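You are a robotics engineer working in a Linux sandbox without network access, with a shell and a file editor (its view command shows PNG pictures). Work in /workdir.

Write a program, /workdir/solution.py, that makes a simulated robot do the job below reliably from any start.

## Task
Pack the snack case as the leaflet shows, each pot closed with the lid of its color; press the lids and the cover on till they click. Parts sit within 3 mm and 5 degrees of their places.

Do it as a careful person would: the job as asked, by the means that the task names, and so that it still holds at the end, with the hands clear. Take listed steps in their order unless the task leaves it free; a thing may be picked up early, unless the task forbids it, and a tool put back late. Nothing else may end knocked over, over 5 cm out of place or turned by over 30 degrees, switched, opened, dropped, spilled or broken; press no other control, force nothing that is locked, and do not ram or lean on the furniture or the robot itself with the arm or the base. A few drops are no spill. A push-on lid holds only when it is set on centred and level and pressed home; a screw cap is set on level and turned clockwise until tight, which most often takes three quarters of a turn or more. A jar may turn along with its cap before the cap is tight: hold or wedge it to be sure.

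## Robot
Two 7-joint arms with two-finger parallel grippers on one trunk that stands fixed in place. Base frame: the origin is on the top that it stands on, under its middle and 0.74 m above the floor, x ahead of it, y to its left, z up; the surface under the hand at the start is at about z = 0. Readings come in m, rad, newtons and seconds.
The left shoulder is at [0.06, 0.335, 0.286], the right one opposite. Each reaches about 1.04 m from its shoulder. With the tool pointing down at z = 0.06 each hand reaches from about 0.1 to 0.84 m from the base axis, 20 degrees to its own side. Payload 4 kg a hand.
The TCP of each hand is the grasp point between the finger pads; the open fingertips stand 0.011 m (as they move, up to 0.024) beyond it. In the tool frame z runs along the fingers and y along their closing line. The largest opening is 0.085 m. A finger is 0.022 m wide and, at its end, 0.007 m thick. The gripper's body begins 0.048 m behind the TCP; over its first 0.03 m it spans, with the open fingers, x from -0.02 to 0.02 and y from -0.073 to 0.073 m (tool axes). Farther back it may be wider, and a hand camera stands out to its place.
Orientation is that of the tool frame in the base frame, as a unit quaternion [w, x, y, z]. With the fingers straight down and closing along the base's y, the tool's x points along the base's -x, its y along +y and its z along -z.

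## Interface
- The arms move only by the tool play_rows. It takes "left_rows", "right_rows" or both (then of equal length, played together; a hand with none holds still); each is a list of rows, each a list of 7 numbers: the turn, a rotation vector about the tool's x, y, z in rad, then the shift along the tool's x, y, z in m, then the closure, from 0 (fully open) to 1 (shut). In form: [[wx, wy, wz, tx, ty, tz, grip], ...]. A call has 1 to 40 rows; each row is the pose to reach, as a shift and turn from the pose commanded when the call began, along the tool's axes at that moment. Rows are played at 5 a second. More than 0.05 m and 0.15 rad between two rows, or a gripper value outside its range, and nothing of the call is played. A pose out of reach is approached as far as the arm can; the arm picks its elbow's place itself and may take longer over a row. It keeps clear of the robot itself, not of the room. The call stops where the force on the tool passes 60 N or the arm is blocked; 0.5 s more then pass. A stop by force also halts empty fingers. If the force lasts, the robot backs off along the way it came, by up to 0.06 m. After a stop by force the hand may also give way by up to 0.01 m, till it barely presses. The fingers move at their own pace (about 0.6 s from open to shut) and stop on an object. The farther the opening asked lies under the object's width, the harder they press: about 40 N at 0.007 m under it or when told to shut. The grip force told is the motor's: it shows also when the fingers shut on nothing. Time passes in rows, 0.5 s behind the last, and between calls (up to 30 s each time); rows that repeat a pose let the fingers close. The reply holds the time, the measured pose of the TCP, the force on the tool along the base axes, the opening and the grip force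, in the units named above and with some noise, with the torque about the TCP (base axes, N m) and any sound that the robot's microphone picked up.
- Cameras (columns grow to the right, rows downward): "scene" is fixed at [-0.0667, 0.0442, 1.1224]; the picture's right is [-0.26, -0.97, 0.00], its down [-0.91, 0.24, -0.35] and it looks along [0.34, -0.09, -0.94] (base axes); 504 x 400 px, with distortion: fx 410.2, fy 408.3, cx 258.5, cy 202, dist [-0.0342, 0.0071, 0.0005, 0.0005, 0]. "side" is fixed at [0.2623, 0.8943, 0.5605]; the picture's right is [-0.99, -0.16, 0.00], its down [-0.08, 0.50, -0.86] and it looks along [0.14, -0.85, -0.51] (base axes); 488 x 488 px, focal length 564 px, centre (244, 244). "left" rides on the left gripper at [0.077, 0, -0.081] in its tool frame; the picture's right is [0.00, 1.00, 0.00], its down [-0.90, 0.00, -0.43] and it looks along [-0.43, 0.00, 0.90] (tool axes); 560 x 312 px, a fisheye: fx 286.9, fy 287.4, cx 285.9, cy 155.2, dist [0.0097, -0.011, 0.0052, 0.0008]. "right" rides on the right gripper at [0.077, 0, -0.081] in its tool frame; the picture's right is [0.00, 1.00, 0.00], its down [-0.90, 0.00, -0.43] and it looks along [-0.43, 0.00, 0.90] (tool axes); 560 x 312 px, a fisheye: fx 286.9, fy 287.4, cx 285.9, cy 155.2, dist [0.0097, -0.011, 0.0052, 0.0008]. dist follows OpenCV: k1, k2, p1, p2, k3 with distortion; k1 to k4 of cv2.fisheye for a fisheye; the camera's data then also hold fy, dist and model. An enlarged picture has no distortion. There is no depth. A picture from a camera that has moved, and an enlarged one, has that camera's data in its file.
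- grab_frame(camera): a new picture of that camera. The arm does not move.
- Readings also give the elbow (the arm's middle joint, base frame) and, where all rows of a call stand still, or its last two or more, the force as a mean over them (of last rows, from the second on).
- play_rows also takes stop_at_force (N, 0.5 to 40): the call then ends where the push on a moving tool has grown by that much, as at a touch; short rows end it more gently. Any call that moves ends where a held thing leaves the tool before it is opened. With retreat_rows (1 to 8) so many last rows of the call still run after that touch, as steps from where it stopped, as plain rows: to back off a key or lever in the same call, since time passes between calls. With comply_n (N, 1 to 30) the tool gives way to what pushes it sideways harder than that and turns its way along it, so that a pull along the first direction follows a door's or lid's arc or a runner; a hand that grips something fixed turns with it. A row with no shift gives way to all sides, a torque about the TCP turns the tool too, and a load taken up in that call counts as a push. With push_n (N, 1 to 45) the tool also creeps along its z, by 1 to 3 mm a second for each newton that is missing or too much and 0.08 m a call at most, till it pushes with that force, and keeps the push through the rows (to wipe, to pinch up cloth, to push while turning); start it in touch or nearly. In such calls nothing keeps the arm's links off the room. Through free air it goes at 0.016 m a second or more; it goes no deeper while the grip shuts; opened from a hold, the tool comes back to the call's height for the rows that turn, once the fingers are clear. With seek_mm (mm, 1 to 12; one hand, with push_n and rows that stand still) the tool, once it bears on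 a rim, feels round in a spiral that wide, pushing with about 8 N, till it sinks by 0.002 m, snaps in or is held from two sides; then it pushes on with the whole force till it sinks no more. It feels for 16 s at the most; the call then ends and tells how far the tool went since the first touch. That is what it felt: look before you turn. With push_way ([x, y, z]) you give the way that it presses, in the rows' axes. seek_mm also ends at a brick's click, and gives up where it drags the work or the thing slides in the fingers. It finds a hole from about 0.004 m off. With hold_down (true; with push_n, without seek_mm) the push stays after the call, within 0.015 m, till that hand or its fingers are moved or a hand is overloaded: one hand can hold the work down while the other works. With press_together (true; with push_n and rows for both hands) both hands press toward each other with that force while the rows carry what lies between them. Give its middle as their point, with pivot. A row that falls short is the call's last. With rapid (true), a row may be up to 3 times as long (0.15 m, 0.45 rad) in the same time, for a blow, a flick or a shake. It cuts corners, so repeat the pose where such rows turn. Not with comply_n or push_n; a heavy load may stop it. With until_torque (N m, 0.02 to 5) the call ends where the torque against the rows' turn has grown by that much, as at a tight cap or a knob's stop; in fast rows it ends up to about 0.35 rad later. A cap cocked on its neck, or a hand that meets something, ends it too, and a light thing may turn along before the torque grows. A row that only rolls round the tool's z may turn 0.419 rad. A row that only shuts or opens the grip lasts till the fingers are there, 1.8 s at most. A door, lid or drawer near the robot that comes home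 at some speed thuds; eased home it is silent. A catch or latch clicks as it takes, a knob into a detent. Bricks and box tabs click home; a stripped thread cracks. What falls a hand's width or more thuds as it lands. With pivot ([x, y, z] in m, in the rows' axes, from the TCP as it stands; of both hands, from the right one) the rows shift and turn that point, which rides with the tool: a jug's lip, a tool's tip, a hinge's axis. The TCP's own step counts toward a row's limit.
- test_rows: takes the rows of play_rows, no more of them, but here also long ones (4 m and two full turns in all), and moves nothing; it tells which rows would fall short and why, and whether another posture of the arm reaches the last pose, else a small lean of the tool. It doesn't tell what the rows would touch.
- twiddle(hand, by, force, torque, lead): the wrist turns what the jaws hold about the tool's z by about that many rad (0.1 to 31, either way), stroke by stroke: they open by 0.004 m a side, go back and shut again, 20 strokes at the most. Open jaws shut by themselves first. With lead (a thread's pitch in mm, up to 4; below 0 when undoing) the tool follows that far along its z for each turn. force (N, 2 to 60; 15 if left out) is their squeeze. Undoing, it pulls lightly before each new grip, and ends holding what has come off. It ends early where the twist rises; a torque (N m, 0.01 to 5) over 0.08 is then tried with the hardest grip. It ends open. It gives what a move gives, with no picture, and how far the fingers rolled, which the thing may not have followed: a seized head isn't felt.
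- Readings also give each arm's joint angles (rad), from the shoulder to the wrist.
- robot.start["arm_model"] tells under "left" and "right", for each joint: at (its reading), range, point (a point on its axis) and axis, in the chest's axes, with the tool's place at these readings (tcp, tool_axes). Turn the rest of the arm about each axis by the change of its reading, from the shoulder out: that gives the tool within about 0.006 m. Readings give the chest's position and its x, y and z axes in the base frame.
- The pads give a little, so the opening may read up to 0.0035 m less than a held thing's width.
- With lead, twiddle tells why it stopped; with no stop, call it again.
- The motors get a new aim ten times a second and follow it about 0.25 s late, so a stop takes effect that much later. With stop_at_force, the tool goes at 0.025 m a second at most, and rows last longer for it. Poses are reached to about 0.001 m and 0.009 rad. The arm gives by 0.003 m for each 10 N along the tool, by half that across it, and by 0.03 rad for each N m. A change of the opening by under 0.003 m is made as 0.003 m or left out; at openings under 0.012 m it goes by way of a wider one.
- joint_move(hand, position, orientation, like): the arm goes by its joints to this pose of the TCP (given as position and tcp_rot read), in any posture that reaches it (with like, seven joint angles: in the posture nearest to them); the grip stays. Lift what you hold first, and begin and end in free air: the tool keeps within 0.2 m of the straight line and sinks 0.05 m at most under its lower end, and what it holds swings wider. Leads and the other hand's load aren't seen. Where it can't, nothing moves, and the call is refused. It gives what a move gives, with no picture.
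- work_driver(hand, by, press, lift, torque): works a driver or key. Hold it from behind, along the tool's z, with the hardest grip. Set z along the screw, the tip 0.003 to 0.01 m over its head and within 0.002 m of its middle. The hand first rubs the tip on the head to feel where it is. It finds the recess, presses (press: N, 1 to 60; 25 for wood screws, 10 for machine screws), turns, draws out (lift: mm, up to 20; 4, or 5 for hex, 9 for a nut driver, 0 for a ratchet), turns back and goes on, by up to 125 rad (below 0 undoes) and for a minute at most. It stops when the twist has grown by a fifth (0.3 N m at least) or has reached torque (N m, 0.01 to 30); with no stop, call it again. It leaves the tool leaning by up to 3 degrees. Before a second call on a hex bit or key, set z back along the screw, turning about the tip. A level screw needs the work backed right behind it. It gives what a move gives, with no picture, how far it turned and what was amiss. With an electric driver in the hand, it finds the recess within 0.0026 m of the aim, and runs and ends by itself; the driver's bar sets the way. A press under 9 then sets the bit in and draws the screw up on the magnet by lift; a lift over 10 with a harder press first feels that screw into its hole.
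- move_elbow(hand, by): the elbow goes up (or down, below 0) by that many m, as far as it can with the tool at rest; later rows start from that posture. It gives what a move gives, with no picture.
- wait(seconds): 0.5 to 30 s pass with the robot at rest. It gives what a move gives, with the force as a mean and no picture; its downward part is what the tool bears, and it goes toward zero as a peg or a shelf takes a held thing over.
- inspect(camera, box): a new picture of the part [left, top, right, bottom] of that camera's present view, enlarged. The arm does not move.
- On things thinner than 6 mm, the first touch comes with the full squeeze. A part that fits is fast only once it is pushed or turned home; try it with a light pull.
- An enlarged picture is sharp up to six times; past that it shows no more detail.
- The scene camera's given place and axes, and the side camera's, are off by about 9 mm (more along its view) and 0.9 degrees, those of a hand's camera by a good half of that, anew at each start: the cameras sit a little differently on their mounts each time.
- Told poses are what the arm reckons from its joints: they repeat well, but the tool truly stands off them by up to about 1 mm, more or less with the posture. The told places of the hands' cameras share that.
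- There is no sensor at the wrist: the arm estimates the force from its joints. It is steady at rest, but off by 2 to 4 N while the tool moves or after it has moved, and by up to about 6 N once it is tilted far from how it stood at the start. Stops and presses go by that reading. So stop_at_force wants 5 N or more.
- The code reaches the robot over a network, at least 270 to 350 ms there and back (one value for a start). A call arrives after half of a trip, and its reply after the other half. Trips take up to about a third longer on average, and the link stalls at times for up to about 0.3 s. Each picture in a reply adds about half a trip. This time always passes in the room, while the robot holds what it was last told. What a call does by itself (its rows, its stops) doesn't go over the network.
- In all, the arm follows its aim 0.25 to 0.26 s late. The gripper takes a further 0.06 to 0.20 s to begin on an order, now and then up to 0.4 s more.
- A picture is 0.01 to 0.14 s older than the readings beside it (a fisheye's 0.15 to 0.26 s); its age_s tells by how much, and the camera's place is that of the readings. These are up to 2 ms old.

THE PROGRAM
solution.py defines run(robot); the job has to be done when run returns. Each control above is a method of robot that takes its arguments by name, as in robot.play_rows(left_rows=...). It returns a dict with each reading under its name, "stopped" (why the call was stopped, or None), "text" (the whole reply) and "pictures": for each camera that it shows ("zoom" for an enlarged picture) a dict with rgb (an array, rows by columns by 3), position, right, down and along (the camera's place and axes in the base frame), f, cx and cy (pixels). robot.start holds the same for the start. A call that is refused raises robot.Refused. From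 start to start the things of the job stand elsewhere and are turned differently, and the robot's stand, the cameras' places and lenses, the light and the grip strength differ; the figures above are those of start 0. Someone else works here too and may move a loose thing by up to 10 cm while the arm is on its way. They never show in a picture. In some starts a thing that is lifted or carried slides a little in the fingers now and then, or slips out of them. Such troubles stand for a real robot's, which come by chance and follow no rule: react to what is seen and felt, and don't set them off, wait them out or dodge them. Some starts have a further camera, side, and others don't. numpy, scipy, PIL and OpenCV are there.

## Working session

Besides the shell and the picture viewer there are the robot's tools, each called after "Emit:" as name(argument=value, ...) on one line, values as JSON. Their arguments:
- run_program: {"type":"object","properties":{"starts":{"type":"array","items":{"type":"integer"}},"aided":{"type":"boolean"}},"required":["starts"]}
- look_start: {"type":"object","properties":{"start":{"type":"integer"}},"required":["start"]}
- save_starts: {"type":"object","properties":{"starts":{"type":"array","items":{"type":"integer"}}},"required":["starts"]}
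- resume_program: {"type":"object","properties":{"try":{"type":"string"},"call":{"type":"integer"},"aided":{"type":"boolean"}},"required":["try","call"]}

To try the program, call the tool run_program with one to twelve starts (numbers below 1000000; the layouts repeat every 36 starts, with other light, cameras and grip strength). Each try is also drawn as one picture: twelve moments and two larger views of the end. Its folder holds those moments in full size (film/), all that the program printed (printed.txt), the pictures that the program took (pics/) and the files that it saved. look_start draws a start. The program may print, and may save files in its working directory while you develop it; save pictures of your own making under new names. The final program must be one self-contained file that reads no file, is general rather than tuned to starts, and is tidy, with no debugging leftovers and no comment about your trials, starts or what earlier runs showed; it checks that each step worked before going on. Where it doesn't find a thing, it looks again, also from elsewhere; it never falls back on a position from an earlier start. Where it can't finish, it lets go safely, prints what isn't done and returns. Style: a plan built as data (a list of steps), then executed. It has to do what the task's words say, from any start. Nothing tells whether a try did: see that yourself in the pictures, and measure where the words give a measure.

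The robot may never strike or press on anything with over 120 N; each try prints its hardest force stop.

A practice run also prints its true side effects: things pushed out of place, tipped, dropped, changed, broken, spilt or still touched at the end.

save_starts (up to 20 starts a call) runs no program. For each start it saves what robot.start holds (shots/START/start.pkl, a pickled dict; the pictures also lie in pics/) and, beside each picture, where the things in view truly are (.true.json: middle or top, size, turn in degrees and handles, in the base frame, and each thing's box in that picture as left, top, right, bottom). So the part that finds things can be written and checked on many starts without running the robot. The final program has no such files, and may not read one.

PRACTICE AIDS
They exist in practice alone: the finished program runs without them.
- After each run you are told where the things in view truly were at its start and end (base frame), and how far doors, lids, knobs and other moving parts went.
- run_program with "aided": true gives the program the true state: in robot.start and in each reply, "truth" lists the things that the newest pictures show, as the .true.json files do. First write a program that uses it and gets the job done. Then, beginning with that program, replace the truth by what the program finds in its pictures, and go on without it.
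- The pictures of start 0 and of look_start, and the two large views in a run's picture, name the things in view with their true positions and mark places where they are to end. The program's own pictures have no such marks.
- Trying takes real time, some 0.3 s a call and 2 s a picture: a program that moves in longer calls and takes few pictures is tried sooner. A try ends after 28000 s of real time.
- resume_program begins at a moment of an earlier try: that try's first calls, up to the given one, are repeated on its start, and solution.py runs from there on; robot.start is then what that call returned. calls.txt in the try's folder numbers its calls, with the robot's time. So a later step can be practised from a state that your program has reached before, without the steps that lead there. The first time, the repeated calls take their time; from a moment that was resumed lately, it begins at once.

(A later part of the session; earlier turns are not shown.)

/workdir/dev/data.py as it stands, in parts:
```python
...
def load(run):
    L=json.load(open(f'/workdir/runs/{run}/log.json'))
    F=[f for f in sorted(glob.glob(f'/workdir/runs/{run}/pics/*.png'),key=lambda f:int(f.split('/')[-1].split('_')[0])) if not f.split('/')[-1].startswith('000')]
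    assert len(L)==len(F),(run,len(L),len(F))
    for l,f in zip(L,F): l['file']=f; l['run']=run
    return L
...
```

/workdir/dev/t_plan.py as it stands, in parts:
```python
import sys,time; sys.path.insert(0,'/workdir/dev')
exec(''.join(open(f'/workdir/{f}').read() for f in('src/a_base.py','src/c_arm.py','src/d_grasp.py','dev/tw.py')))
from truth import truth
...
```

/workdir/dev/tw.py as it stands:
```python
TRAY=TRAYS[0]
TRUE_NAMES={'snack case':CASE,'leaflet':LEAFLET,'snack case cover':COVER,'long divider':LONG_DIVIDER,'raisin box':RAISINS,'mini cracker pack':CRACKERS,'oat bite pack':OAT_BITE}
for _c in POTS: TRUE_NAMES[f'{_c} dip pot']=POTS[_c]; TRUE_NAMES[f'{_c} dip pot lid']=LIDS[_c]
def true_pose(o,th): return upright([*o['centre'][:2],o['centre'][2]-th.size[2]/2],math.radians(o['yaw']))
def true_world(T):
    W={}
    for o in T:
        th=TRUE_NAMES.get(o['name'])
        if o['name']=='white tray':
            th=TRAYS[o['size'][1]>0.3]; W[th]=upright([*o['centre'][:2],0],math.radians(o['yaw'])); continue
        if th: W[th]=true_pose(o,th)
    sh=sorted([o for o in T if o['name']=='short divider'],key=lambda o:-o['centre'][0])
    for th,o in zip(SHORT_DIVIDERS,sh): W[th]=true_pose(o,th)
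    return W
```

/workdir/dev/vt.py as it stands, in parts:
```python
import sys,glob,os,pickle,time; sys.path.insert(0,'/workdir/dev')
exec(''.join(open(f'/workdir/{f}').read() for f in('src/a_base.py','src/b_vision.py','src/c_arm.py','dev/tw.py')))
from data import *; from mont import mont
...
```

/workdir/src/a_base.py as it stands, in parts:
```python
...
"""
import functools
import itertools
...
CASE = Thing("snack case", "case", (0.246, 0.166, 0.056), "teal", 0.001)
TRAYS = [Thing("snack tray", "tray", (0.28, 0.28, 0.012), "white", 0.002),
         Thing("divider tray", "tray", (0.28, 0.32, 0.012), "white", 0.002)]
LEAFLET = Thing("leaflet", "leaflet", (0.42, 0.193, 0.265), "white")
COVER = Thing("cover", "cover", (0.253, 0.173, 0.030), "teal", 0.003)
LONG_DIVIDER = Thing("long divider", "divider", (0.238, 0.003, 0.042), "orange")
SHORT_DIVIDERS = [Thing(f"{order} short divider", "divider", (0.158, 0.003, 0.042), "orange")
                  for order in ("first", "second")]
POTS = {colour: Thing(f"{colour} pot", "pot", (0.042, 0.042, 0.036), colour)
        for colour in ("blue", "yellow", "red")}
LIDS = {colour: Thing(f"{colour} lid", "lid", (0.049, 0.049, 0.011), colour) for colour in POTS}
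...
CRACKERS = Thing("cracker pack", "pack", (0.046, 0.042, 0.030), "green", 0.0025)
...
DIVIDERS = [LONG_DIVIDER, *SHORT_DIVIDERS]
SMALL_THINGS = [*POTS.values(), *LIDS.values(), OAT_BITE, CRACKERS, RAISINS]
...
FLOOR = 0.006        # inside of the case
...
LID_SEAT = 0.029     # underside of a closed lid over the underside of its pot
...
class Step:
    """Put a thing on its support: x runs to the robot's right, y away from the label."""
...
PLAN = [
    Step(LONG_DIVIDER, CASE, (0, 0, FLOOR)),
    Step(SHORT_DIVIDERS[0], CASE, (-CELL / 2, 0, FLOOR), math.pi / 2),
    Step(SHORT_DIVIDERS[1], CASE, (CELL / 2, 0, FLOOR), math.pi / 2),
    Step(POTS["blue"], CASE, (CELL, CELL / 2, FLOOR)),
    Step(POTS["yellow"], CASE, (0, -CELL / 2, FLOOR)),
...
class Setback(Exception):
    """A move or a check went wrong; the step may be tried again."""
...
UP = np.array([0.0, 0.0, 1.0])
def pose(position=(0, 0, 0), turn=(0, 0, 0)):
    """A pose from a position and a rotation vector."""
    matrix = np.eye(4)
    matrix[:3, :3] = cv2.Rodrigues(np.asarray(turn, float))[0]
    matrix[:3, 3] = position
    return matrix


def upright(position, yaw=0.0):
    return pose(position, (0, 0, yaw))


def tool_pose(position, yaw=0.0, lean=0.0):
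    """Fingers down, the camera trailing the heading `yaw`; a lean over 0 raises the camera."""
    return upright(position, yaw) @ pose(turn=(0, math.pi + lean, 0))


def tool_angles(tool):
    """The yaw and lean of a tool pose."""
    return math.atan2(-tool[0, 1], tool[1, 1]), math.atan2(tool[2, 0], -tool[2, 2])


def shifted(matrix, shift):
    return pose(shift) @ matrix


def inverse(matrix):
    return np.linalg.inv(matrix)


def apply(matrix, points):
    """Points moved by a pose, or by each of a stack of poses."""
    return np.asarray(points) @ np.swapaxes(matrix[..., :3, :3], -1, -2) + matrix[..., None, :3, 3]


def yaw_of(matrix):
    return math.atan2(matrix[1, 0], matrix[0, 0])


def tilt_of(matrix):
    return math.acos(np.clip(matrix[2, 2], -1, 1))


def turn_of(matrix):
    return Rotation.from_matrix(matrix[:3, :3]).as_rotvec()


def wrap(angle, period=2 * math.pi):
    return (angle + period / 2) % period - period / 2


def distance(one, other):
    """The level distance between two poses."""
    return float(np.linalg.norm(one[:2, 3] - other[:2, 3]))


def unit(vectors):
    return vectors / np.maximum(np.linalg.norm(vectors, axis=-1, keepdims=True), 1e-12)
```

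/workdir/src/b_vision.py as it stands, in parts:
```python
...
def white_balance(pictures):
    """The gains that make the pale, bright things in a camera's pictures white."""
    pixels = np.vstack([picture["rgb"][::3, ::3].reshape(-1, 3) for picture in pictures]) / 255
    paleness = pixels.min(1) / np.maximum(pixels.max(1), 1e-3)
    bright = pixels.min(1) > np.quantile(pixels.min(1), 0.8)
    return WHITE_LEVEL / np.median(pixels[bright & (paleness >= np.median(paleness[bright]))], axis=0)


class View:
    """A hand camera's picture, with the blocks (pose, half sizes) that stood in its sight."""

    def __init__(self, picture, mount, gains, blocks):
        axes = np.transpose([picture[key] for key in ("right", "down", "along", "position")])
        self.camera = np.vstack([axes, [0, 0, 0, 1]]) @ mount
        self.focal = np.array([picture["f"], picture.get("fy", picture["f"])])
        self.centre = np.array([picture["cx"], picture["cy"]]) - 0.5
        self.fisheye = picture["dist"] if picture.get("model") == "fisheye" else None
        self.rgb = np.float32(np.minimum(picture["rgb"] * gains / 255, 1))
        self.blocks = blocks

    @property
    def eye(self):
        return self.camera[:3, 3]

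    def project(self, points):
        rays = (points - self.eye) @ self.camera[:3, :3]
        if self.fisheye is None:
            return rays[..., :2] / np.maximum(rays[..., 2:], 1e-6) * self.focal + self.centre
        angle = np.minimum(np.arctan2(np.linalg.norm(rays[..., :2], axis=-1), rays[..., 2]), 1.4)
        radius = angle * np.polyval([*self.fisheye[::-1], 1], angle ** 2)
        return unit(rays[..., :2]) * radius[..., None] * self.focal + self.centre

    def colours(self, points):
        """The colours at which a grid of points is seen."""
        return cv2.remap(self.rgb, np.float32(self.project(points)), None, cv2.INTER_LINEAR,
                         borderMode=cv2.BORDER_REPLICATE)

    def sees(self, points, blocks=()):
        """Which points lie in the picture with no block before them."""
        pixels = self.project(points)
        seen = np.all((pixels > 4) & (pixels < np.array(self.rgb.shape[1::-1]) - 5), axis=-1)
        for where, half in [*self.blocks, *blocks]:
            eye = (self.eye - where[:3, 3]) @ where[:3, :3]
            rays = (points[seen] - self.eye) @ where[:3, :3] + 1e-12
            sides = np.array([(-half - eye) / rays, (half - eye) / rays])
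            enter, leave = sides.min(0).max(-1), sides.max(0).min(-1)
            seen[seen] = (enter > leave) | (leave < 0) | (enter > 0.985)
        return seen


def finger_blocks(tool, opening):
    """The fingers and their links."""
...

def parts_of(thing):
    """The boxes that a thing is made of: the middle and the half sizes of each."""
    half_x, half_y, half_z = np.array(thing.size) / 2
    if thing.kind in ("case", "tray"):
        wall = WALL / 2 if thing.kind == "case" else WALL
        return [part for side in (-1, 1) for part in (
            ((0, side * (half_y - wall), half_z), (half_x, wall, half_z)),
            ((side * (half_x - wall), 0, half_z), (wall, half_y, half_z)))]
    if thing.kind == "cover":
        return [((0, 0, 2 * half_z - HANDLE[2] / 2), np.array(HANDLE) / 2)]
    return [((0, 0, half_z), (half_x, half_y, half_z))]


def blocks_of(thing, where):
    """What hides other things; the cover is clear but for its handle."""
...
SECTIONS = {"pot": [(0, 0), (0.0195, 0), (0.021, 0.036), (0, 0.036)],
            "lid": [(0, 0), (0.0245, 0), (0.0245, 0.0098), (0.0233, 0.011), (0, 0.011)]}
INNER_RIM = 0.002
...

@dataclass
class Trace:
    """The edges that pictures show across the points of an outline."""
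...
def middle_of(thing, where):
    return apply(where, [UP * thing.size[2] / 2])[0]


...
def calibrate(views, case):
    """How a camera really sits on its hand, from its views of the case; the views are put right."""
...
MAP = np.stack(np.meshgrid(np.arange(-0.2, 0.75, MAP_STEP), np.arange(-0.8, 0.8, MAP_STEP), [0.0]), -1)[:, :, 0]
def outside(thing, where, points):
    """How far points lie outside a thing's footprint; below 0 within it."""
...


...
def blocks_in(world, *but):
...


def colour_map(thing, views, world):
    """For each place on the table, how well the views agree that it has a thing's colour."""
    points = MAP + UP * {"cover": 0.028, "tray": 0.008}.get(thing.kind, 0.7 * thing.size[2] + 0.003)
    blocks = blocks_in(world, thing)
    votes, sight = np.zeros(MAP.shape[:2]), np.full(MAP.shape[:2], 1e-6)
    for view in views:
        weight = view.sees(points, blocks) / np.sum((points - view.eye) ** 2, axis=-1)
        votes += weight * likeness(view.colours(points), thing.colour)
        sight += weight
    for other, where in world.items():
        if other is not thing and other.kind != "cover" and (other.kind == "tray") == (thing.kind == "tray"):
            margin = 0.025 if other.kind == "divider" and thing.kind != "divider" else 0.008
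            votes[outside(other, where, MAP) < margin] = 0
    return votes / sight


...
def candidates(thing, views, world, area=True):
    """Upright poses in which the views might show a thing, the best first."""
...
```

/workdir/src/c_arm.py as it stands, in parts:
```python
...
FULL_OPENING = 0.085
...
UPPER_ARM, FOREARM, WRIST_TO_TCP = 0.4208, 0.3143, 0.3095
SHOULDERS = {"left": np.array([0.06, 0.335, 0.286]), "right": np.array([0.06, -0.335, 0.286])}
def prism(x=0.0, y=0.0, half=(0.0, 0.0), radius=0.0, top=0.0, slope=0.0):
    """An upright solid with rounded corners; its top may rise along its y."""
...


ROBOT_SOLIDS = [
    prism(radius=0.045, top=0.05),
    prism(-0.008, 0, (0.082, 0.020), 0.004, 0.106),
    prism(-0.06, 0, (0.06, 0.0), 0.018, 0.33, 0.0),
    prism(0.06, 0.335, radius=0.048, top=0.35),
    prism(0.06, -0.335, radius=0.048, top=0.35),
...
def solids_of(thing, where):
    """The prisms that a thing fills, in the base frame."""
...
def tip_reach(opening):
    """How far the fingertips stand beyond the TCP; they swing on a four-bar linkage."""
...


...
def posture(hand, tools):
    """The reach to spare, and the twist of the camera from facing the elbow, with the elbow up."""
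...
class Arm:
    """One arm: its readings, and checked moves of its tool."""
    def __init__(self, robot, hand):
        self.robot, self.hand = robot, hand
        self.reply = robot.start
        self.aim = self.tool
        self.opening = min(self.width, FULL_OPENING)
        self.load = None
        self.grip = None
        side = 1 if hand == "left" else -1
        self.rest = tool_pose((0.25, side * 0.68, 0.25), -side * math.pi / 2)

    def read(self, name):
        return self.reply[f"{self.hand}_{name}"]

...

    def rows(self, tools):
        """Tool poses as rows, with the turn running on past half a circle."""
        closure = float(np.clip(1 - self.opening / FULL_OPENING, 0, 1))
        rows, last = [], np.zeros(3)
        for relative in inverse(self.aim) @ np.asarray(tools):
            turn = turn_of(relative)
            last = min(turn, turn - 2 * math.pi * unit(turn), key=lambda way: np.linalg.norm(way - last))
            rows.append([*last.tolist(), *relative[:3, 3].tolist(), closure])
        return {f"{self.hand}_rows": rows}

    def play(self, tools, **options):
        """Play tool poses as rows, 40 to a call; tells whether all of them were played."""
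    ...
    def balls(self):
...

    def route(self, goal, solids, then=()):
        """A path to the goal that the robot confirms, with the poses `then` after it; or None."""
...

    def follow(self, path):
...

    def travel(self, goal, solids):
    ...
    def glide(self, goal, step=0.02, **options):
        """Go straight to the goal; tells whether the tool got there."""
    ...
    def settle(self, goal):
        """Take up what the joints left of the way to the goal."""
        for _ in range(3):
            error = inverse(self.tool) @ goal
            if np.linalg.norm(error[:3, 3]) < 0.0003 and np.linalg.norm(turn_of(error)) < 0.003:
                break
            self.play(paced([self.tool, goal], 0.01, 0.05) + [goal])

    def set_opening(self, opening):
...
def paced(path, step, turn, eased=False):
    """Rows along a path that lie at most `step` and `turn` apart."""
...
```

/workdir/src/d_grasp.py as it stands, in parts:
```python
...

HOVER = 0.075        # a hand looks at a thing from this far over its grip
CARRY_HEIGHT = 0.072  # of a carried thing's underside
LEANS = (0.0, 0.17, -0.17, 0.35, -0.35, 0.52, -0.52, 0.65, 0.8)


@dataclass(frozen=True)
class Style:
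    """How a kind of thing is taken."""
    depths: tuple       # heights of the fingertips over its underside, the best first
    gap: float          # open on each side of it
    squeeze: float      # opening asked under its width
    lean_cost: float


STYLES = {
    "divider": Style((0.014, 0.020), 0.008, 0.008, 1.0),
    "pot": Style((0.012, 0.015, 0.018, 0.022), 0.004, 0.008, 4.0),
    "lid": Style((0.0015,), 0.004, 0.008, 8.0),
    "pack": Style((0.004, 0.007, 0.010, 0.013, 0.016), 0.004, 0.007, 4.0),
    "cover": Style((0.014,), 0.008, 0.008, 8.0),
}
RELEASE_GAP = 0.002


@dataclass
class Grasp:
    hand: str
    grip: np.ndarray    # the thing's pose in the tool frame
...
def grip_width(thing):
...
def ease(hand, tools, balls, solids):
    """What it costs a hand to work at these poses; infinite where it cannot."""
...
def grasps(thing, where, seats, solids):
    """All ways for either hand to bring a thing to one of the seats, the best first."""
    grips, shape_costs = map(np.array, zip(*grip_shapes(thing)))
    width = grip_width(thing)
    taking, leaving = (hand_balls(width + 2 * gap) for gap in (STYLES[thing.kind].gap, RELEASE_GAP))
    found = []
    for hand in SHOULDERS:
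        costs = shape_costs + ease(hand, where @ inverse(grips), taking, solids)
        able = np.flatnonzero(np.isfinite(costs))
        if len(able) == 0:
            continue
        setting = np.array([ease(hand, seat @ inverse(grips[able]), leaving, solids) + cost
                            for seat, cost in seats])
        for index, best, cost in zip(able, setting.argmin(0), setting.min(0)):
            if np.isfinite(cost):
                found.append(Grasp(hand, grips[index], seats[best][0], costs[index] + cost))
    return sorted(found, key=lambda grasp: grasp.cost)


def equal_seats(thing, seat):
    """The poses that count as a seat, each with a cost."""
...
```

```bash
cd /workdir && python3 - <<'E'
import re
def sub(path, old, new):
    s=open(path).read(); assert s.count(old)==1,(path,old,s.count(old)); open(path,'w').write(s.replace(old,new))
sub('src/c_arm.py','''        self.grip = None
        side =''','''        self.grip = None
        self.clicks = 0
        self.camera = inverse(self.tool) @ camera_pose(robot.start["pictures"][hand])
        self.mount = np.eye(4)      # how far the camera sits off its told place
        self.gains = np.ones(3)
        side =''')
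sub('src/c_arm.py','''    def rows(self, tools):''','''    @property
    def held(self):
        """Where the load is."""
        return self.tool @ self.grip

    def holds(self):
        """Whether the load still keeps the fingers apart."""
        return self.opening + 0.0015 < self.width < grip_width(self.load) + 0.003

    def picture(self):
        """A picture from the hand's camera, taken with the arm at rest."""
        for _ in range(3):
            before = self.tool
            self.reply = self.robot.grab_frame(camera=self.hand)
            if same_pose(before, self.tool, 0.0003, 0.002):
                break
        return self.reply["pictures"][self.hand]

    def look(self):
        return View(self.picture(), self.mount, self.gains, finger_blocks(self.tool, self.width))

    def solids(self):
        """The room that the other arm has to leave to this hand, its forearm and its load."""
        tcp, camera, wrist = apply(self.tool, [(0, 0, 0), self.camera[:3, 3], (0, 0, -WRIST_TO_TCP)])
        spots = [(tcp, 0.085), (camera, 0.055)]
        spots += [(spot, 0.08) for spot in np.linspace(wrist, self.read("elbow"), 4)[:3]]
        solids = [prism(*spot[:2], radius=radius, top=1.0) for spot, radius in spots]
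        return solids if self.load is None else np.vstack([solids, solids_of(self.load, self.held)])

    def rows(self, tools):''')
sub('src/c_arm.py','''            self.aim = self.tool
            if self.reply["stopped"]''','''            self.aim = self.tool
            self.clicks += "snap" in self.reply["text"]
            if self.reply["stopped"]''')
sub('src/c_arm.py','''            error = inverse(self.tool) @ goal
            if np.linalg.norm(error[:3, 3]) < 0.0003 and np.linalg.norm(turn_of(error)) < 0.003:
                break
''','''            if same_pose(self.tool, goal, 0.0004, 0.004):
                break
''')
sub('src/a_base.py','''def unit(vectors):''','''def same_pose(one, other, shift, turn):
    between = inverse(one) @ other
    return np.linalg.norm(between[:3, 3]) < shift and np.linalg.norm(turn_of(between)) < turn


def unit(vectors):''')
sub('src/b_vision.py','''class View:''','''def camera_pose(picture):
    axes = np.transpose([picture[key] for key in ("right", "down", "along", "position")])
    return np.vstack([axes, [0, 0, 0, 1]])


class View:''')
sub('src/b_vision.py','''        axes = np.transpose([picture[key] for key in ("right", "down", "along", "position")])
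        self.camera = np.vstack([axes, [0, 0, 0, 1]]) @ mount
''','''        self.camera = camera_pose(picture) @ mount
''')
sub('src/b_vision.py','''def parts_of(thing):''','''def body_blocks(tool):
    """A hand's body and its camera."""
    return [(tool @ pose((0, 0, -0.19)), np.array([0.045, 0.045, 0.14])),
            (tool @ pose((0.07, 0, -0.12)), np.array([0.035, 0.05, 0.05]))]


def parts_of(thing):''')
sub('src/b_vision.py','''            margin = 0.025 if other.kind == "divider" and thing.kind != "divider" else 0.008
            votes[outside(other, where, MAP) < margin] = 0''','''            margin = 0.025 if other.kind == "divider" and thing.kind != "divider" else 0.008
            votes[outside(other, where, MAP) < (0.06 if thing is COVER else margin)] = 0''')
sub('src/b_vision.py','(0.0245, 0.0098), (0.0233, 0.011)','(0.0245, 0.0098), (0.0231, 0.011)')
s=open('src/d_grasp.py').read()
a=s.index('HOVER = '); b=s.index('@dataclass\nclass Grasp')
s=s[:a]+'''HOVER = 0.075        # a hand looks at a thing from this far over its grip
LEANS = (0.0, 0.17, -0.17, 0.35, -0.35, 0.52, -0.52, 0.65, 0.8)


@dataclass(frozen=True)
class Style:
    """How a kind of thing is handled."""
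    depths: tuple       # heights of the fingertips over its underside, the best first
    gaps: tuple         # open on each side of it, to take it and to leave it
    squeeze: float      # opening asked under its width
    lean_cost: float
    carry: float        # height of its underside on the way
    clear: float        # this far over its seat, it touches nothing
    watched: bool = False   # the other hand's camera has to see it in the fingers


STYLES = {
    "divider": Style((0.018, 0.022), (0.008, 0.008), 0.008, 1.0, 0.095, 0.056, watched=True),
    "pot": Style((0.012, 0.015, 0.018, 0.022), (0.004, 0.002), 0.008, 4.0, 0.074, 0.006),
    "lid": Style((0.0015,), (0.004, 0.002), 0.008, 8.0, 0.095, 0.012),
    "pack": Style((0.004, 0.007, 0.010, 0.013, 0.016), (0.004, 0.002), 0.007, 4.0, 0.074, 0.006),
    "cover": Style((0.014,), (0.008, 0.008), 0.008, 8.0, 0.090, 0.015, watched=True),
}
BRITTLE_SQUEEZE = 0.0055


'''+s[b:]
s=s.replace("for gap in (STYLES[thing.kind].gap, RELEASE_GAP))","for gap in STYLES[thing.kind].gaps)")
open('src/d_grasp.py','w').write(s)
E
cat > src/e_scene.py <<'E'
# ---------------------------------------------------------------------------------
# Knowing where things are
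# ---------------------------------------------------------------------------------

LOOKOUTS = [(0.36, 0.58), (0.43, 0.35), (0.38, 0.10)]     # of the left hand; the right one's are mirrored
SEARCH_SPOTS = [(x, side * y) for x, y in ((0.4, 0.0), (0.2, 0.15), (0.4, 0.3), (0.15, 0.45), (0.6, 0.4), (0.35, 0.6))
                for side in (1, -1)]
SEEN, FOUND = 0.18, 0.24    # least scores of a thing where it is expected, and of one that turns up
SOLID = prism(radius=2.0, top=0.08)     # stands for all low things that are not found yet


def is_round(thing):
    return thing.kind in SECTIONS


class Scene:
    """The two arms, and where their cameras have seen the things."""

    def __init__(self, robot):
        self.arms = [Arm(robot, hand) for hand in SHOULDERS]
        self.world = {}
        self.missing = {}   # things that are gone, with the places where they were last

    def other(self, arm):
        return self.arms[arm is self.arms[0]]

    def solids(self, *but):
        return np.vstack([solids_of(thing, where) for thing, where in self.world.items() if thing not in but]
                         or [SOLID])

    def obstacles(self, arm):
        """All that an arm has to keep clear of on its way."""
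        return np.vstack([self.solids(), ROBOT_SOLIDS, self.other(arm).solids()])

    def contents(self):
        """The things in and on the case, with their poses in its frame."""
        case = self.world[CASE]
        return {thing: inverse(case) @ where for thing, where in self.world.items()
                if thing.kind in STYLES and outside(CASE, case, where[None, :3, 3])[0] < 0}

    def move_case(self, where):
        self.world.update({thing: where @ place for thing, place in self.contents().items()})
        self.world[CASE] = where

    def park(self, arm):
        if distance(arm.tool, arm.rest) > 0.02:
            arm.travel(arm.rest, self.obstacles(arm))

    def lose(self, thing):
        self.missing[thing] = self.world[thing] if thing is CASE else self.world.pop(thing)
        raise Setback(f"the {thing.name} is not where it was")

    def aim_camera(self, arm, target, span, leans, heading_cost):
        """Bring a hand's camera to look at a point from `span` away; tells whether it got there."""
        sight = unit(arm.camera[:3, 2] - 0.1 * arm.camera[:3, 1])
        lens = pose(-arm.camera[:3, 3] - span * sight)
        angles = list(itertools.product(np.arange(24) * math.pi / 12, leans))
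        tools = np.array([tool_pose(target, yaw, lean) @ lens for yaw, lean in angles])
        solids = self.obstacles(arm)
        costs = (ease(arm.hand, tools, arm.balls(), solids) + [heading_cost(yaw) for yaw, _ in angles]
                 + 2 * np.linalg.norm(tools[:, :3, 3] - SHOULDERS[arm.hand], axis=1))
        for index in np.argsort(costs)[:min(6, np.isfinite(costs).sum())]:
            path = arm.route(tools[index], solids)
            if path:
                arm.follow(path)
                return True
        return False

    def look_over(self, spot, turn=0.0):
        """A view from above on a place, by the nearer hand that reaches it; or None."""
        for arm in sorted(self.arms, key=lambda arm: np.linalg.norm(arm.tool[:2, 3] - spot[:2])):
            self.park(self.other(arm))
            heading = tool_angles(arm.tool)[0] + turn
            if self.aim_camera(arm, (*spot[:2], 0.02), 0.3, (0.35, 0.0), lambda yaw: abs(wrap(yaw - heading))):
                return arm.look()
        return None

    def survey(self):
        """Look the table over with both hands, calibrate their cameras and find all things."""
        self.park(self.arms[1])
        views = []
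        for arm in self.arms:
            views += self.calibrated(arm, self.sweep(arm))
            self.park(arm)
        self.move_case(fit(CASE, views, self.world[CASE], (0.004, 0.004, 0, 0, 0, 0.02)).where)
        self.find_leaflet(views)
        for thing in [*DIVIDERS, *TRAYS[::-1], COVER, *SMALL_THINGS]:
            if not self.spot(thing, views) and thing.kind != "tray":
                self.search(thing, SEARCH_SPOTS, views)

    def sweep(self, arm):
        """Views of a hand's side of the table."""
        side = np.sign(SHOULDERS[arm.hand][1])
        shots = []
        for x, y in LOOKOUTS:
            arm.travel(tool_pose((x, side * y, 0.27), -side * math.pi / 2), self.obstacles(arm))
            shots.append((arm.picture(), finger_blocks(arm.tool, arm.width)))
        arm.gains = white_balance([picture for picture, _ in shots])
        return [View(picture, arm.mount, arm.gains, blocks) for picture, blocks in shots]

    def calibrated(self, arm, views):
        """The views and four more around the case, with the camera's true seat worked out from them."""
        if CASE not in self.world:
            if not self.spot(CASE, views, least=0.05):
                self.search(CASE, SEARCH_SPOTS, views, least=0.05)
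            self.find_leaflet(views)
        middle = self.world[CASE][:3, 3]
        heading = math.atan2(*(middle - SHOULDERS[arm.hand])[1::-1])
        tools = [tool_pose(middle + 0.14 * UP, heading + (quarter + 0.5) * math.pi / 2) for quarter in range(4)]
        for index in np.argsort(posture(arm.hand, tools)[1])[::-1 if arm.twist > math.pi else 1]:
            path = arm.route(tools[index], self.obstacles(arm))
            if path:
                arm.follow(path)
                views = [*views, arm.look()]
        arm.mount, self.world[CASE] = calibrate(views, self.world[CASE])
        if fit(CASE, views, self.world[CASE], (0.001, 0.001, 0, 0, 0, 0)).score < FOUND:
            raise Setback(f"the {arm.hand} camera's views of the case do not agree")
        return views

    def find_leaflet(self, views):
        """The leaflet stands behind the case and faces the robot."""
        blocks = blocks_in(self.world, LEAFLET)
        where = upright(self.world[CASE][:3, 3] + (0.28, 0, 0), -math.pi / 2)
        for spread in (0.06, 0.015):
            where = fit(LEAFLET, views, where, (spread, spread, 0, 0, 0, spread), blocks).where
        self.world[LEAFLET] = where

    def spot(self, thing, views, area=True, least=FOUND):
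        """Note a thing's place if the views show it."""
        if thing is TRAYS[1]:
            area = np.linalg.norm(MAP - self.world[LONG_DIVIDER][:3, 3], axis=-1) < 0.14
        moved_along = self.contents() if thing is CASE and CASE in self.world else ()
        others = {other: where for other, where in self.world.items() if other not in moved_along}
        found = [one for one in candidates(thing, views, others, area) if one.score > least and one.points > 30]
        if found and thing is CASE and CASE in self.world:
            self.move_case(found[0].where)
        elif found:
            self.world[thing] = found[0].where
        return bool(found)

    def search(self, thing, spots, views=(), least=FOUND):
        """Look at one spot after the other till a thing is found."""
        for spot in spots:
            view = self.look_over(np.array(spot), turn=math.pi / 2 * bool(views))
            if view:
                views = [*views, view]
                if self.spot(thing, views, least=least):
                    return
        raise Setback(f"the {thing.name} is nowhere to be seen")

    def find_missing(self):
        for thing, last in list(self.missing.items()):
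            spots = sorted(SEARCH_SPOTS, key=lambda spot: np.linalg.norm(spot - last[:2, 3]))
            self.search(thing, [last[:2, 3]] * 2 + spots)
            del self.missing[thing]

    def sight(self, thing, view, spread, blocks=(), axes=np.eye(3)):
        """Fit a thing near its known pose."""
        spread = np.array(spread) * [1, 1, 1, 1, 1, not is_round(thing)]
        return fit(thing, [view], self.world[thing], spread, [*blocks_in(self.world, thing), *blocks], axes)

    def measure(self, thing, view, reach):
        """Renew the pose of a thing that has to be in view."""
        sighting = self.sight(thing, view, (reach, reach, 0, 0, 0, min(0.3, 2 * reach / thing.size[0])))
        if sighting.score < SEEN:
            self.lose(thing)
        self.world[thing] = sighting.where

    def sight_case(self, view, blocks, height_spread=0.0):
        """Where a view shows the case, going also by the dividers in it."""
        riders = [(thing, place) for thing, place in self.contents().items() if thing.kind == "divider"]
        blocks = [*blocks_in(self.world), *blocks]
        for reach in (0.003, 0.012):
            sighting = fit(CASE, [view], self.world[CASE], (reach, reach, height_spread, 0, 0, 5 * reach),
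                           blocks, riders=riders)
            if sighting.score > FOUND:
                return sighting.where
        self.lose(CASE)


E
cat > src/f_job.py <<'E'
# ---------------------------------------------------------------------------------
# Packing
# ---------------------------------------------------------------------------------

TRIES = 8           # of one step
CLOSE = 0.0018      # a thing is left this near to its seat
PUSHES = (15, 25, 35, 45)


def stray(thing, where, seat):
    """How far a thing's ends lie from where its seat has them: level, and in height."""
    ends = np.outer((-1, 1), (0 if is_round(thing) else thing.size[0] / 2, 0, 0))
    misses = min((apply(where, ends) - apply(seat, way) for way in (ends, ends[::-1])), key=np.linalg.norm)
    return np.linalg.norm(misses[:, :2], axis=1).max(), np.abs(misses[:, 2]).max()


class Packer(Scene):
    """Carries out the steps of the plan."""

    def __init__(self, robot):
        super().__init__(robot)
        self.closed = set()     # the lids and the cover that have clicked
        self.turn = np.eye(4)   # of the chosen seat from the step's own

    def holder(self):
        return next((arm for arm in self.arms if arm.load), None)

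    def seat(self, step):
        return self.world[step.support] @ upright(step.seat, step.turn)

    def in_effect(self, step):
        """A closed pot is known and handled by its lid."""
        lid = LIDS.get(step.thing.colour)
        if step.thing.kind == "pot" and lid in self.closed:
            return Step(lid, CASE, (*step.seat[:2], FLOOR + LID_SEAT))
        return step

    def sits(self, step, slack=0.0):
        if step.thing not in self.world or step.support not in self.world:
            return False
        level, height = stray(step.thing, self.world[step.thing], self.seat(step))
        return level < CLOSE + slack + 0.0007 * step.clicks and height < (0.009 if step.clicks else 0.003)

    def is_done(self, step, slack=0.0):
        return step.thing in self.closed if step.clicks else self.sits(self.in_effect(step), slack)

    def carry_out(self, step):
        """Work at a step till it is seen to be done, whatever state it is in."""
        for _ in range(TRIES):
            try:
                self.find_missing()
                self.advance(self.in_effect(step))
            except Setback as setback:
                print(f"{step.thing.name}: {setback}")
                self.regroup()
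            if self.is_done(step):
                return
        raise Setback(f"the {step.thing.name} would not go into its place")

    def advance(self, step):
        if not self.holder() and not self.sits(step):
            self.take(step)
        if self.holder():
            self.put(self.holder(), step)
        if step.clicks and step.thing not in self.closed and self.sits(step):
            self.press(step)

    def regroup(self):
        """After a setback: note what has left the fingers, and raise the hands."""
        for arm in self.arms:
            if arm.load and not arm.holds():
                self.missing[arm.load] = arm.held
                arm.load = None
            if arm.tool[2, 3] < 0.11:
                arm.glide(shifted(arm.tool, UP * (0.12 - arm.tool[2, 3])))

    # Taking

    def approach(self, step):
        """Choose a grasp, and bring its hand over the thing."""
        thing, where = step.thing, self.world[step.thing]
        beneath = [other for other in (step.support, POTS.get(thing.colour)) if other and other.kind == "pot"]
        for grasp in grasps(thing, where, equal_seats(thing, self.seat(step)), self.solids(thing, *beneath))[:30]:
            arm = next(arm for arm in self.arms if arm.hand == grasp.hand)
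            self.park(self.other(arm))
            arm.opening = grip_width(thing) + 2 * STYLES[thing.kind].gaps[0]
            tool = where @ inverse(grasp.grip)
            path = arm.route(shifted(tool, UP * HOVER), self.obstacles(arm), then=[tool])
            if path:
                arm.follow(path)
                self.turn = inverse(self.seat(step)) @ grasp.seat
                return arm, grasp.grip
        raise Setback("no hand can take it")

    def take(self, step):
        thing, style = step.thing, STYLES[step.thing.kind]
        planned = self.world[thing]
        arm, grip = self.approach(step)
        self.measure(thing, arm.look(), 0.004 if thing.kind == "divider" else 0.012)
        if stray(thing, self.world[thing], planned)[0] > 0.007:
            raise Setback("it has shifted")
        tool = self.world[thing] @ inverse(grip)
        if not arm.play(paced([arm.tool, shifted(tool, UP * HOVER * 0.8), tool], 0.01, 0.1), stop_at_force=8):
            arm.glide(shifted(tool, UP * HOVER))
            self.lose(thing)
        self.measure(thing, arm.look(), 0.004)
        off = (inverse(arm.tool) @ self.world[thing] - grip)[:3, 3]
        if np.linalg.norm(off) > 0.003:
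            raise Setback("it is not between the fingers")
        arm.set_opening(max(0, grip_width(thing) - (BRITTLE_SQUEEZE if thing is CRACKERS else style.squeeze)))
        arm.load, arm.grip = thing, shifted(grip, off * (1, 0, 1))
        if not arm.holds():
            arm.load = None
            arm.set_opening(grip_width(thing) + 2 * style.gaps[0])
            self.lose(thing)
        del self.world[thing]
        self.move(arm, shifted(arm.tool, UP * (style.carry - arm.held[2, 3])))

    # Putting

    def move(self, arm, goal, step=0.02, **options):
        """Go straight with a load; tells whether the tool got there."""
        arrived = arm.glide(goal, step, **options)
        if not arm.holds():
            raise Setback("it has slipped out")
        return arrived

    def over_seat(self, arm, step, height):
        """The tool pose that holds the load so high over its seat."""
        return shifted(self.seat(step) @ self.turn, UP * height) @ inverse(arm.grip)

    def post_watcher(self, arm, step):
        """Set the other hand's camera to see the load from the side."""
        watcher, seat = self.other(arm), self.seat(step)
        watcher.opening = FULL_OPENING
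        for span in (0.32, 0.38):
            if self.aim_camera(watcher, (*seat[:2, 3], 0.065), span, (-0.2, -0.4),
                               lambda yaw: 3 * abs(math.cos(yaw - yaw_of(seat)))):
                return watcher
        raise Setback("the other hand cannot look at it")

    def measure_load(self, arm, step, watcher, resting=False):
        """Renew the grip and the seat from what the cameras show; tells how far the load is off."""
        thing, view = arm.load, arm.look()
        if not arm.holds():
            raise Setback("it has slipped out")
        held, axes = arm.held, arm.tool[:3, :3]
        self.move_case(self.sight_case(view, blocks_of(thing, held)))
        blocks = blocks_in(self.world)
        if step.support is not CASE:
            support = self.sight(step.support, view, (0.008, 0.008, 0, 0, 0, 0), blocks_of(thing, held))
            if support.score > FOUND and support.points > 40:
                self.world[step.support] = support.where
        if watcher:
            own = fit(thing, [view], held, (0, 0.001, 0, 0, 0, 0.006), blocks, axes)
            held = self.watch(arm, watcher, own.where if own.score > SEEN else held)
        elif resting and thing.kind != "lid":
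            held = shifted(held, UP * (FLOOR - held[2, 3]))
            level = upright((0, 0, 0), tool_angles(arm.tool)[0])[:3, :3]
            sighting = fit(thing, [view], held, (0.012, 0.0015, 0, 0, 0, 0), blocks, level)
            held = sighting.where if sighting.score > SEEN else held
        else:
            firm, slid = (fit(thing, [view], held, (along, 0.001, down, 0, 0, 0), blocks, axes)
                          for along, down in ((0.0005, 0.0005), (0.012, 0.007)))
            held = slid.where if slid.score > max(SEEN, firm.score + 0.03) else held
        arm.grip = inverse(arm.tool) @ held
        return stray(thing, held, self.seat(step))

    def watch(self, arm, watcher, held):
        """Where the watcher sees the load, going by the case in the same view."""
        view = watcher.look()
        blocks = [*finger_blocks(arm.tool, arm.width), *body_blocks(arm.tool)]
        case = self.sight_case(view, [*blocks, *blocks_of(arm.load, held)], height_spread=0.003)
        view.camera = self.world[CASE] @ inverse(case) @ view.camera
        blocks += blocks_in(self.world)
        sightings = [fit(arm.load, [view], held, (reach, 0, reach, 0, 20 * reach, 0), blocks, arm.tool[:3, :3])
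                     for reach in (0.003, 0.012)]
        best = max(sightings, key=lambda sighting: sighting.score)
        if best.score < SEEN:
            raise Setback("it does not show in the fingers")
        return best.where

    def put(self, arm, step):
        thing, style = step.thing, STYLES[step.thing.kind]
        arm.travel(self.over_seat(arm, step, style.carry - self.seat(step)[2, 3]), self.obstacles(arm))
        watcher = self.post_watcher(arm, step) if style.watched else None
        self.measure_load(arm, step, watcher)
        clicks = arm.clicks
        for _ in range(4):
            self.line_up(arm, step, watcher)
            depth = 0.003 if thing.kind == "divider" else 0.0 if step.clicks else 0.0015
            self.move(arm, self.over_seat(arm, step, -depth), 0.003, stop_at_force=6)
            if arm.clicks > clicks:
                break
            level, height = self.measure_load(arm, step, watcher, resting=True)
            if level < 0.0015 + 0.0005 * style.watched and height < (0.009 if step.clicks else 0.002):
                break
            self.move(arm, shifted(arm.tool, UP * max(0, self.seat(step)[2, 3] + style.clear - arm.held[2, 3])))
        else:
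            raise Setback("it does not settle in its seat")
        self.world[thing], arm.load = arm.held, None
        arm.set_opening(grip_width(thing) + 2 * style.gaps[1])
        arm.glide(shifted(arm.tool, UP * HOVER))
        if step.clicks and arm.clicks > clicks:
            self.note_click(step)
        self.check(arm, step)

    def line_up(self, arm, step, watcher):
        """Bring the load to just over its seat."""
        style = STYLES[step.thing.kind]
        for _ in range(3):
            height = max(arm.held[2, 3] - self.seat(step)[2, 3], style.clear)
            goal = self.over_seat(arm, step, style.clear)
            path = paced([arm.tool, self.over_seat(arm, step, height), goal], 0.005, 0.05)
            if not arm.play(path + [goal], stop_at_force=6):
                raise Setback("something is in its way")
            if not (style.watched or step.clicks):
                return
            level, height = self.measure_load(arm, step, watcher)
            if level < 0.0008 and abs(height - style.clear) < 0.002:
                return

    def check(self, arm, step):
        """See where a thing has come to rest."""
        thing, view = step.thing, arm.look()
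        self.move_case(self.sight_case(view, ()))
        if thing.kind == "divider":
            spread = (0, 0.003, 0, 0, 0, 0.02)
        elif step.clicks or thing.kind == "lid":
            spread = (0.012, 0.012, 0.002, 0, 0, 0.05)
        else:
            spread = (0.015, 0.015, 0, 0, 0, 0.3)
        sighting = self.sight(thing, view, spread, axes=self.world[thing][:3, :3])
        if sighting.score < SEEN:
            self.lose(thing)
        self.world[thing] = sighting.where

    # Pressing

    def press(self, step):
        """Press a lid or the cover home with the shut fingers."""
        thing = step.thing
        arm = min(self.arms, key=lambda arm: distance(arm.tool, self.world[thing]))
        top = self.seat(step)[:3, 3] + UP * (thing.size[2] + tip_reach(0))
        top[:2] = self.world[thing][:2, 3]
        yaw, lean = tool_angles(arm.tool)
        tools = [tool_pose(top, yaw, way) for way in (0, lean / 2, lean)]
        tool = next((tool for tool in tools if posture(arm.hand, [tool])[0][0] > 0.003), tools[-1])
        arm.opening = 0.0
        arm.travel(shifted(tool, UP * 0.02), self.obstacles(arm))
        arm.glide(shifted(tool, UP * 0.002), 0.004, stop_at_force=6)
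        clicks = arm.clicks
        for force in PUSHES:
            arm.play([arm.aim] * 5, push_n=force, push_way=(-UP @ arm.tool[:3, :3]).tolist())
            if arm.clicks > clicks:
                break
        arm.glide(shifted(arm.aim, UP * 0.04))
        arm.opening = 0.06
        arm.glide(shifted(tool, UP * (HOVER - 0.02)))
        if arm.clicks > clicks:
            self.note_click(step)
        self.check(arm, step)
        if arm.clicks == clicks:
            self.take(step)

    def note_click(self, step):
        self.closed.add(step.thing)
        self.world[step.thing] = upright((*self.world[step.thing][:2, 3], self.seat(step)[2, 3]),
                                         yaw_of(self.world[step.thing]))
        if step.support is not CASE:
            del self.world[step.support]

    # Beginning and end

    def review(self, steps):
        """Look at the packed case once more, and do again what is out of place."""
        view = self.look_over(self.world[CASE][:3, 3])
        if view:
            self.move_case(self.sight_case(view, ()))
            for thing in self.contents().keys() & SMALL_THINGS:
                sighting = self.sight(thing, view, (0.01, 0.01, 0, 0, 0, 0.2))
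                if sighting.score > SEEN:
                    self.world[thing] = sighting.where
        for step in steps:
            if not self.is_done(step, slack=0.0005):
                self.carry_out(step)

    def clear_hands(self):
        """Set down what is still held, and bring both hands away."""
        arm = self.holder()
        if arm:
            arm.glide(shifted(arm.tool, -UP * arm.held[2, 3]), 0.004, stop_at_force=6)
            thing, arm.load = arm.load, None
            arm.set_opening(grip_width(thing) + 2 * STYLES[thing.kind].gaps[1])
        self.regroup()
        for arm in self.arms:
            with contextlib.suppress(Setback):
                self.park(arm)


def run(robot):
    packer = Packer(robot)
    done = 0
    try:
        packer.survey()
        for step in PLAN:
            if step.thing is COVER:
                packer.review(PLAN[:done])
            packer.carry_out(step)
            done += 1
    except (Setback, robot.Refused) as trouble:
        print(f"Stopped: {trouble}.")
    packer.clear_hands()
    for step in PLAN[done:]:
        print(f"Not done: the {step.thing.name} is not in its place.")
E
sed -i 's/^import functools/import contextlib\nimport functools/' src/a_base.py
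cat > dev/hook.py <<'E'


# ======== development hooks ========
import json,time,sys,pickle,traceback
_real_run=run
class _Rec:
    def __init__(s,robot): s.r=robot; s.start=robot.start; s.Refused=robot.Refused; s.log=[('start',{},s.strip(robot.start))]; s.T=robot.start.get('truth',[]); s.t=0; s.n=0
    def strip(s,r):
        r=dict(r); r['pictures']={k:{a:b for a,b in p.items() if a!='rgb'} for k,p in r.get('pictures',{}).items()}; return r
    def __getattr__(s,name):
        def call(**k):
            s.n+=1
            try: r=getattr(s.r,name)(**k)
            except s.Refused as e: s.log.append((name,k,str(e))); print('   refused',name,str(e)[:150]); raise
            s.log.append((name,k,s.strip(r))); s.t=r.get('t',s.t)
            if name=='grab_frame': s.T=r.get('truth',[])
            ex=[l[:110] for l in r['text'].split('\n') if l.startswith(('stopped','heard')) or 'out of reach' in l]
            if ex and name!='test_rows': print(f'   [{s.n}]',' | '.join(ex).replace('the force on the tool changed by as much as was asked','touch')[:100])
            return r
        return call
def _true(th,near):
    c=[o for o in REC.T if TRUE_NAMES.get(o['name']) is th or (o['name']=='short divider' and th in SHORT_DIVIDERS)]
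    if not c: return None
    o=min(c,key=lambda o:distance(true_pose(o,th),near)); return true_pose(o,th),o
def _cmp(th,w,rel=None):
    t=_true(th,w)
    if t is None: return 'unseen'
    T=t[0]; c=_true(CASE,w)
    if rel is not None and c: T=rel@inverse(c[0])@T
    d=1000*(middle_of(th,w)-middle_of(th,T)); y=0 if is_round(th) else math.degrees(wrap(yaw_of(w)-yaw_of(T),math.pi))
    return f"{'!!' if np.linalg.norm(d)>2.6 else ''}e({d[0]:.1f},{d[1]:.1f},{d[2]:.1f},{y:.1f}) tilt {math.degrees(tilt_of(w)):.0f}/{t[1]['tilt']}"
_fit=fit; SC=[]
def fit(*a,**k):
    s=_fit(*a,**k); SC.append(f'{a[0].kind[:2]}{100*s.score:.0f}/{s.points}')
    if FITHOOK: FITHOOK(s,*a,**k)
    return s
FITHOOK=None
def _wrap(cls,name,after,before=None):
    f=getattr(cls,name)
    def g(self,*a,**k):
        if before: print(f'[{REC.n}] {REC.t:.0f}s',before(self,*a,**k))
        if after: SC.clear()
        r=f(self,*a,**k)
        if after: print(f'  [{REC.n}] {name}',after(self,r,*a,**k),' '.join(SC[-7:]))
        return r
    setattr(cls,name,g)
_wrap(Packer,'carry_out',None,lambda s,st:'== '+st.thing.name)
_wrap(Packer,'regroup',None,lambda s:'!! regroup '+' '.join(SC[-5:]))
_wrap(Packer,'review',None,lambda s,st:'== review')
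_wrap(Scene,'spot',lambda s,r,th,*a,**k:(SC.sort(key=lambda x:-int(x[2:].split('/')[0])),SC.__delitem__(slice(2,None)),f"{th.name} {r and np.round(s.world[th][:3,3],3)}")[2])
_wrap(Scene,'aim_camera',lambda s,r,arm,*a,**k:f"{r} {arm.hand} {np.round(arm.tool[:3,3],2)} {np.round(tool_angles(arm.tool),2)}")
_wrap(Packer,'approach',lambda s,r,st:f"{r[0].hand} {np.round(tool_angles(r[0].tool),2)} {np.round(1000*inverse(r[1])[:3,3])}")
_wrap(Scene,'measure',lambda s,r,th,*a:_cmp(th,s.world[th]))
_wrap(Packer,'measure_load',lambda s,r,arm,st,*a,**k:f"{'R' if k else ''} stray {1000*r[0]:.1f} {1000*r[1]:.1f} "+_cmp(arm.load,arm.held,s.world[CASE]))
_wrap(Packer,'check',lambda s,r,arm,st:("stray %.1f %.1f "%tuple(1000*np.array(stray(st.thing,s.world[st.thing],s.seat(st)))) if st.support in s.world else '')+_cmp(st.thing,s.world[st.thing],s.world[CASE]))
def run(robot):
    global REC
    REC=_Rec(robot); t=time.time(); old=sys.stdout; np.set_printoptions(suppress=True)
    live=not hasattr(robot,'replay')
    if live: sys.stdout=open('out.txt','w')
    try: _real_run(REC)
    except Exception: print('!! ERROR',traceback.format_exc())
    if live:
        sys.stdout.close(); sys.stdout=old; pickle.dump(REC.log,open('rec.pkl','wb'))
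        print(''.join(l for l in open('out.txt') if l.startswith(('Stopped','!! ERR'))),'real',round(time.time()-t))
E
cat > dev/build.sh <<'E'
#!/bin/bash
# build.sh dev|final
cd /workdir; F="src/a_base.py src/b_vision.py src/c_arm.py src/d_grasp.py src/e_scene.py src/f_job.py"
if [ "$1" = final ]; then cat $F > solution.py; else cat $F dev/tw.py dev/hook.py > solution.py; fi
python3 -m py_compile solution.py && wc -l solution.py
E
chmod +x dev/build.sh; dev/build.sh dev; python3 -c "import solution"; python3 -m pyflakes solution.py 2>&1 | head
```

```text
1571 solution.py
python3.13: No module named pyflakes
```

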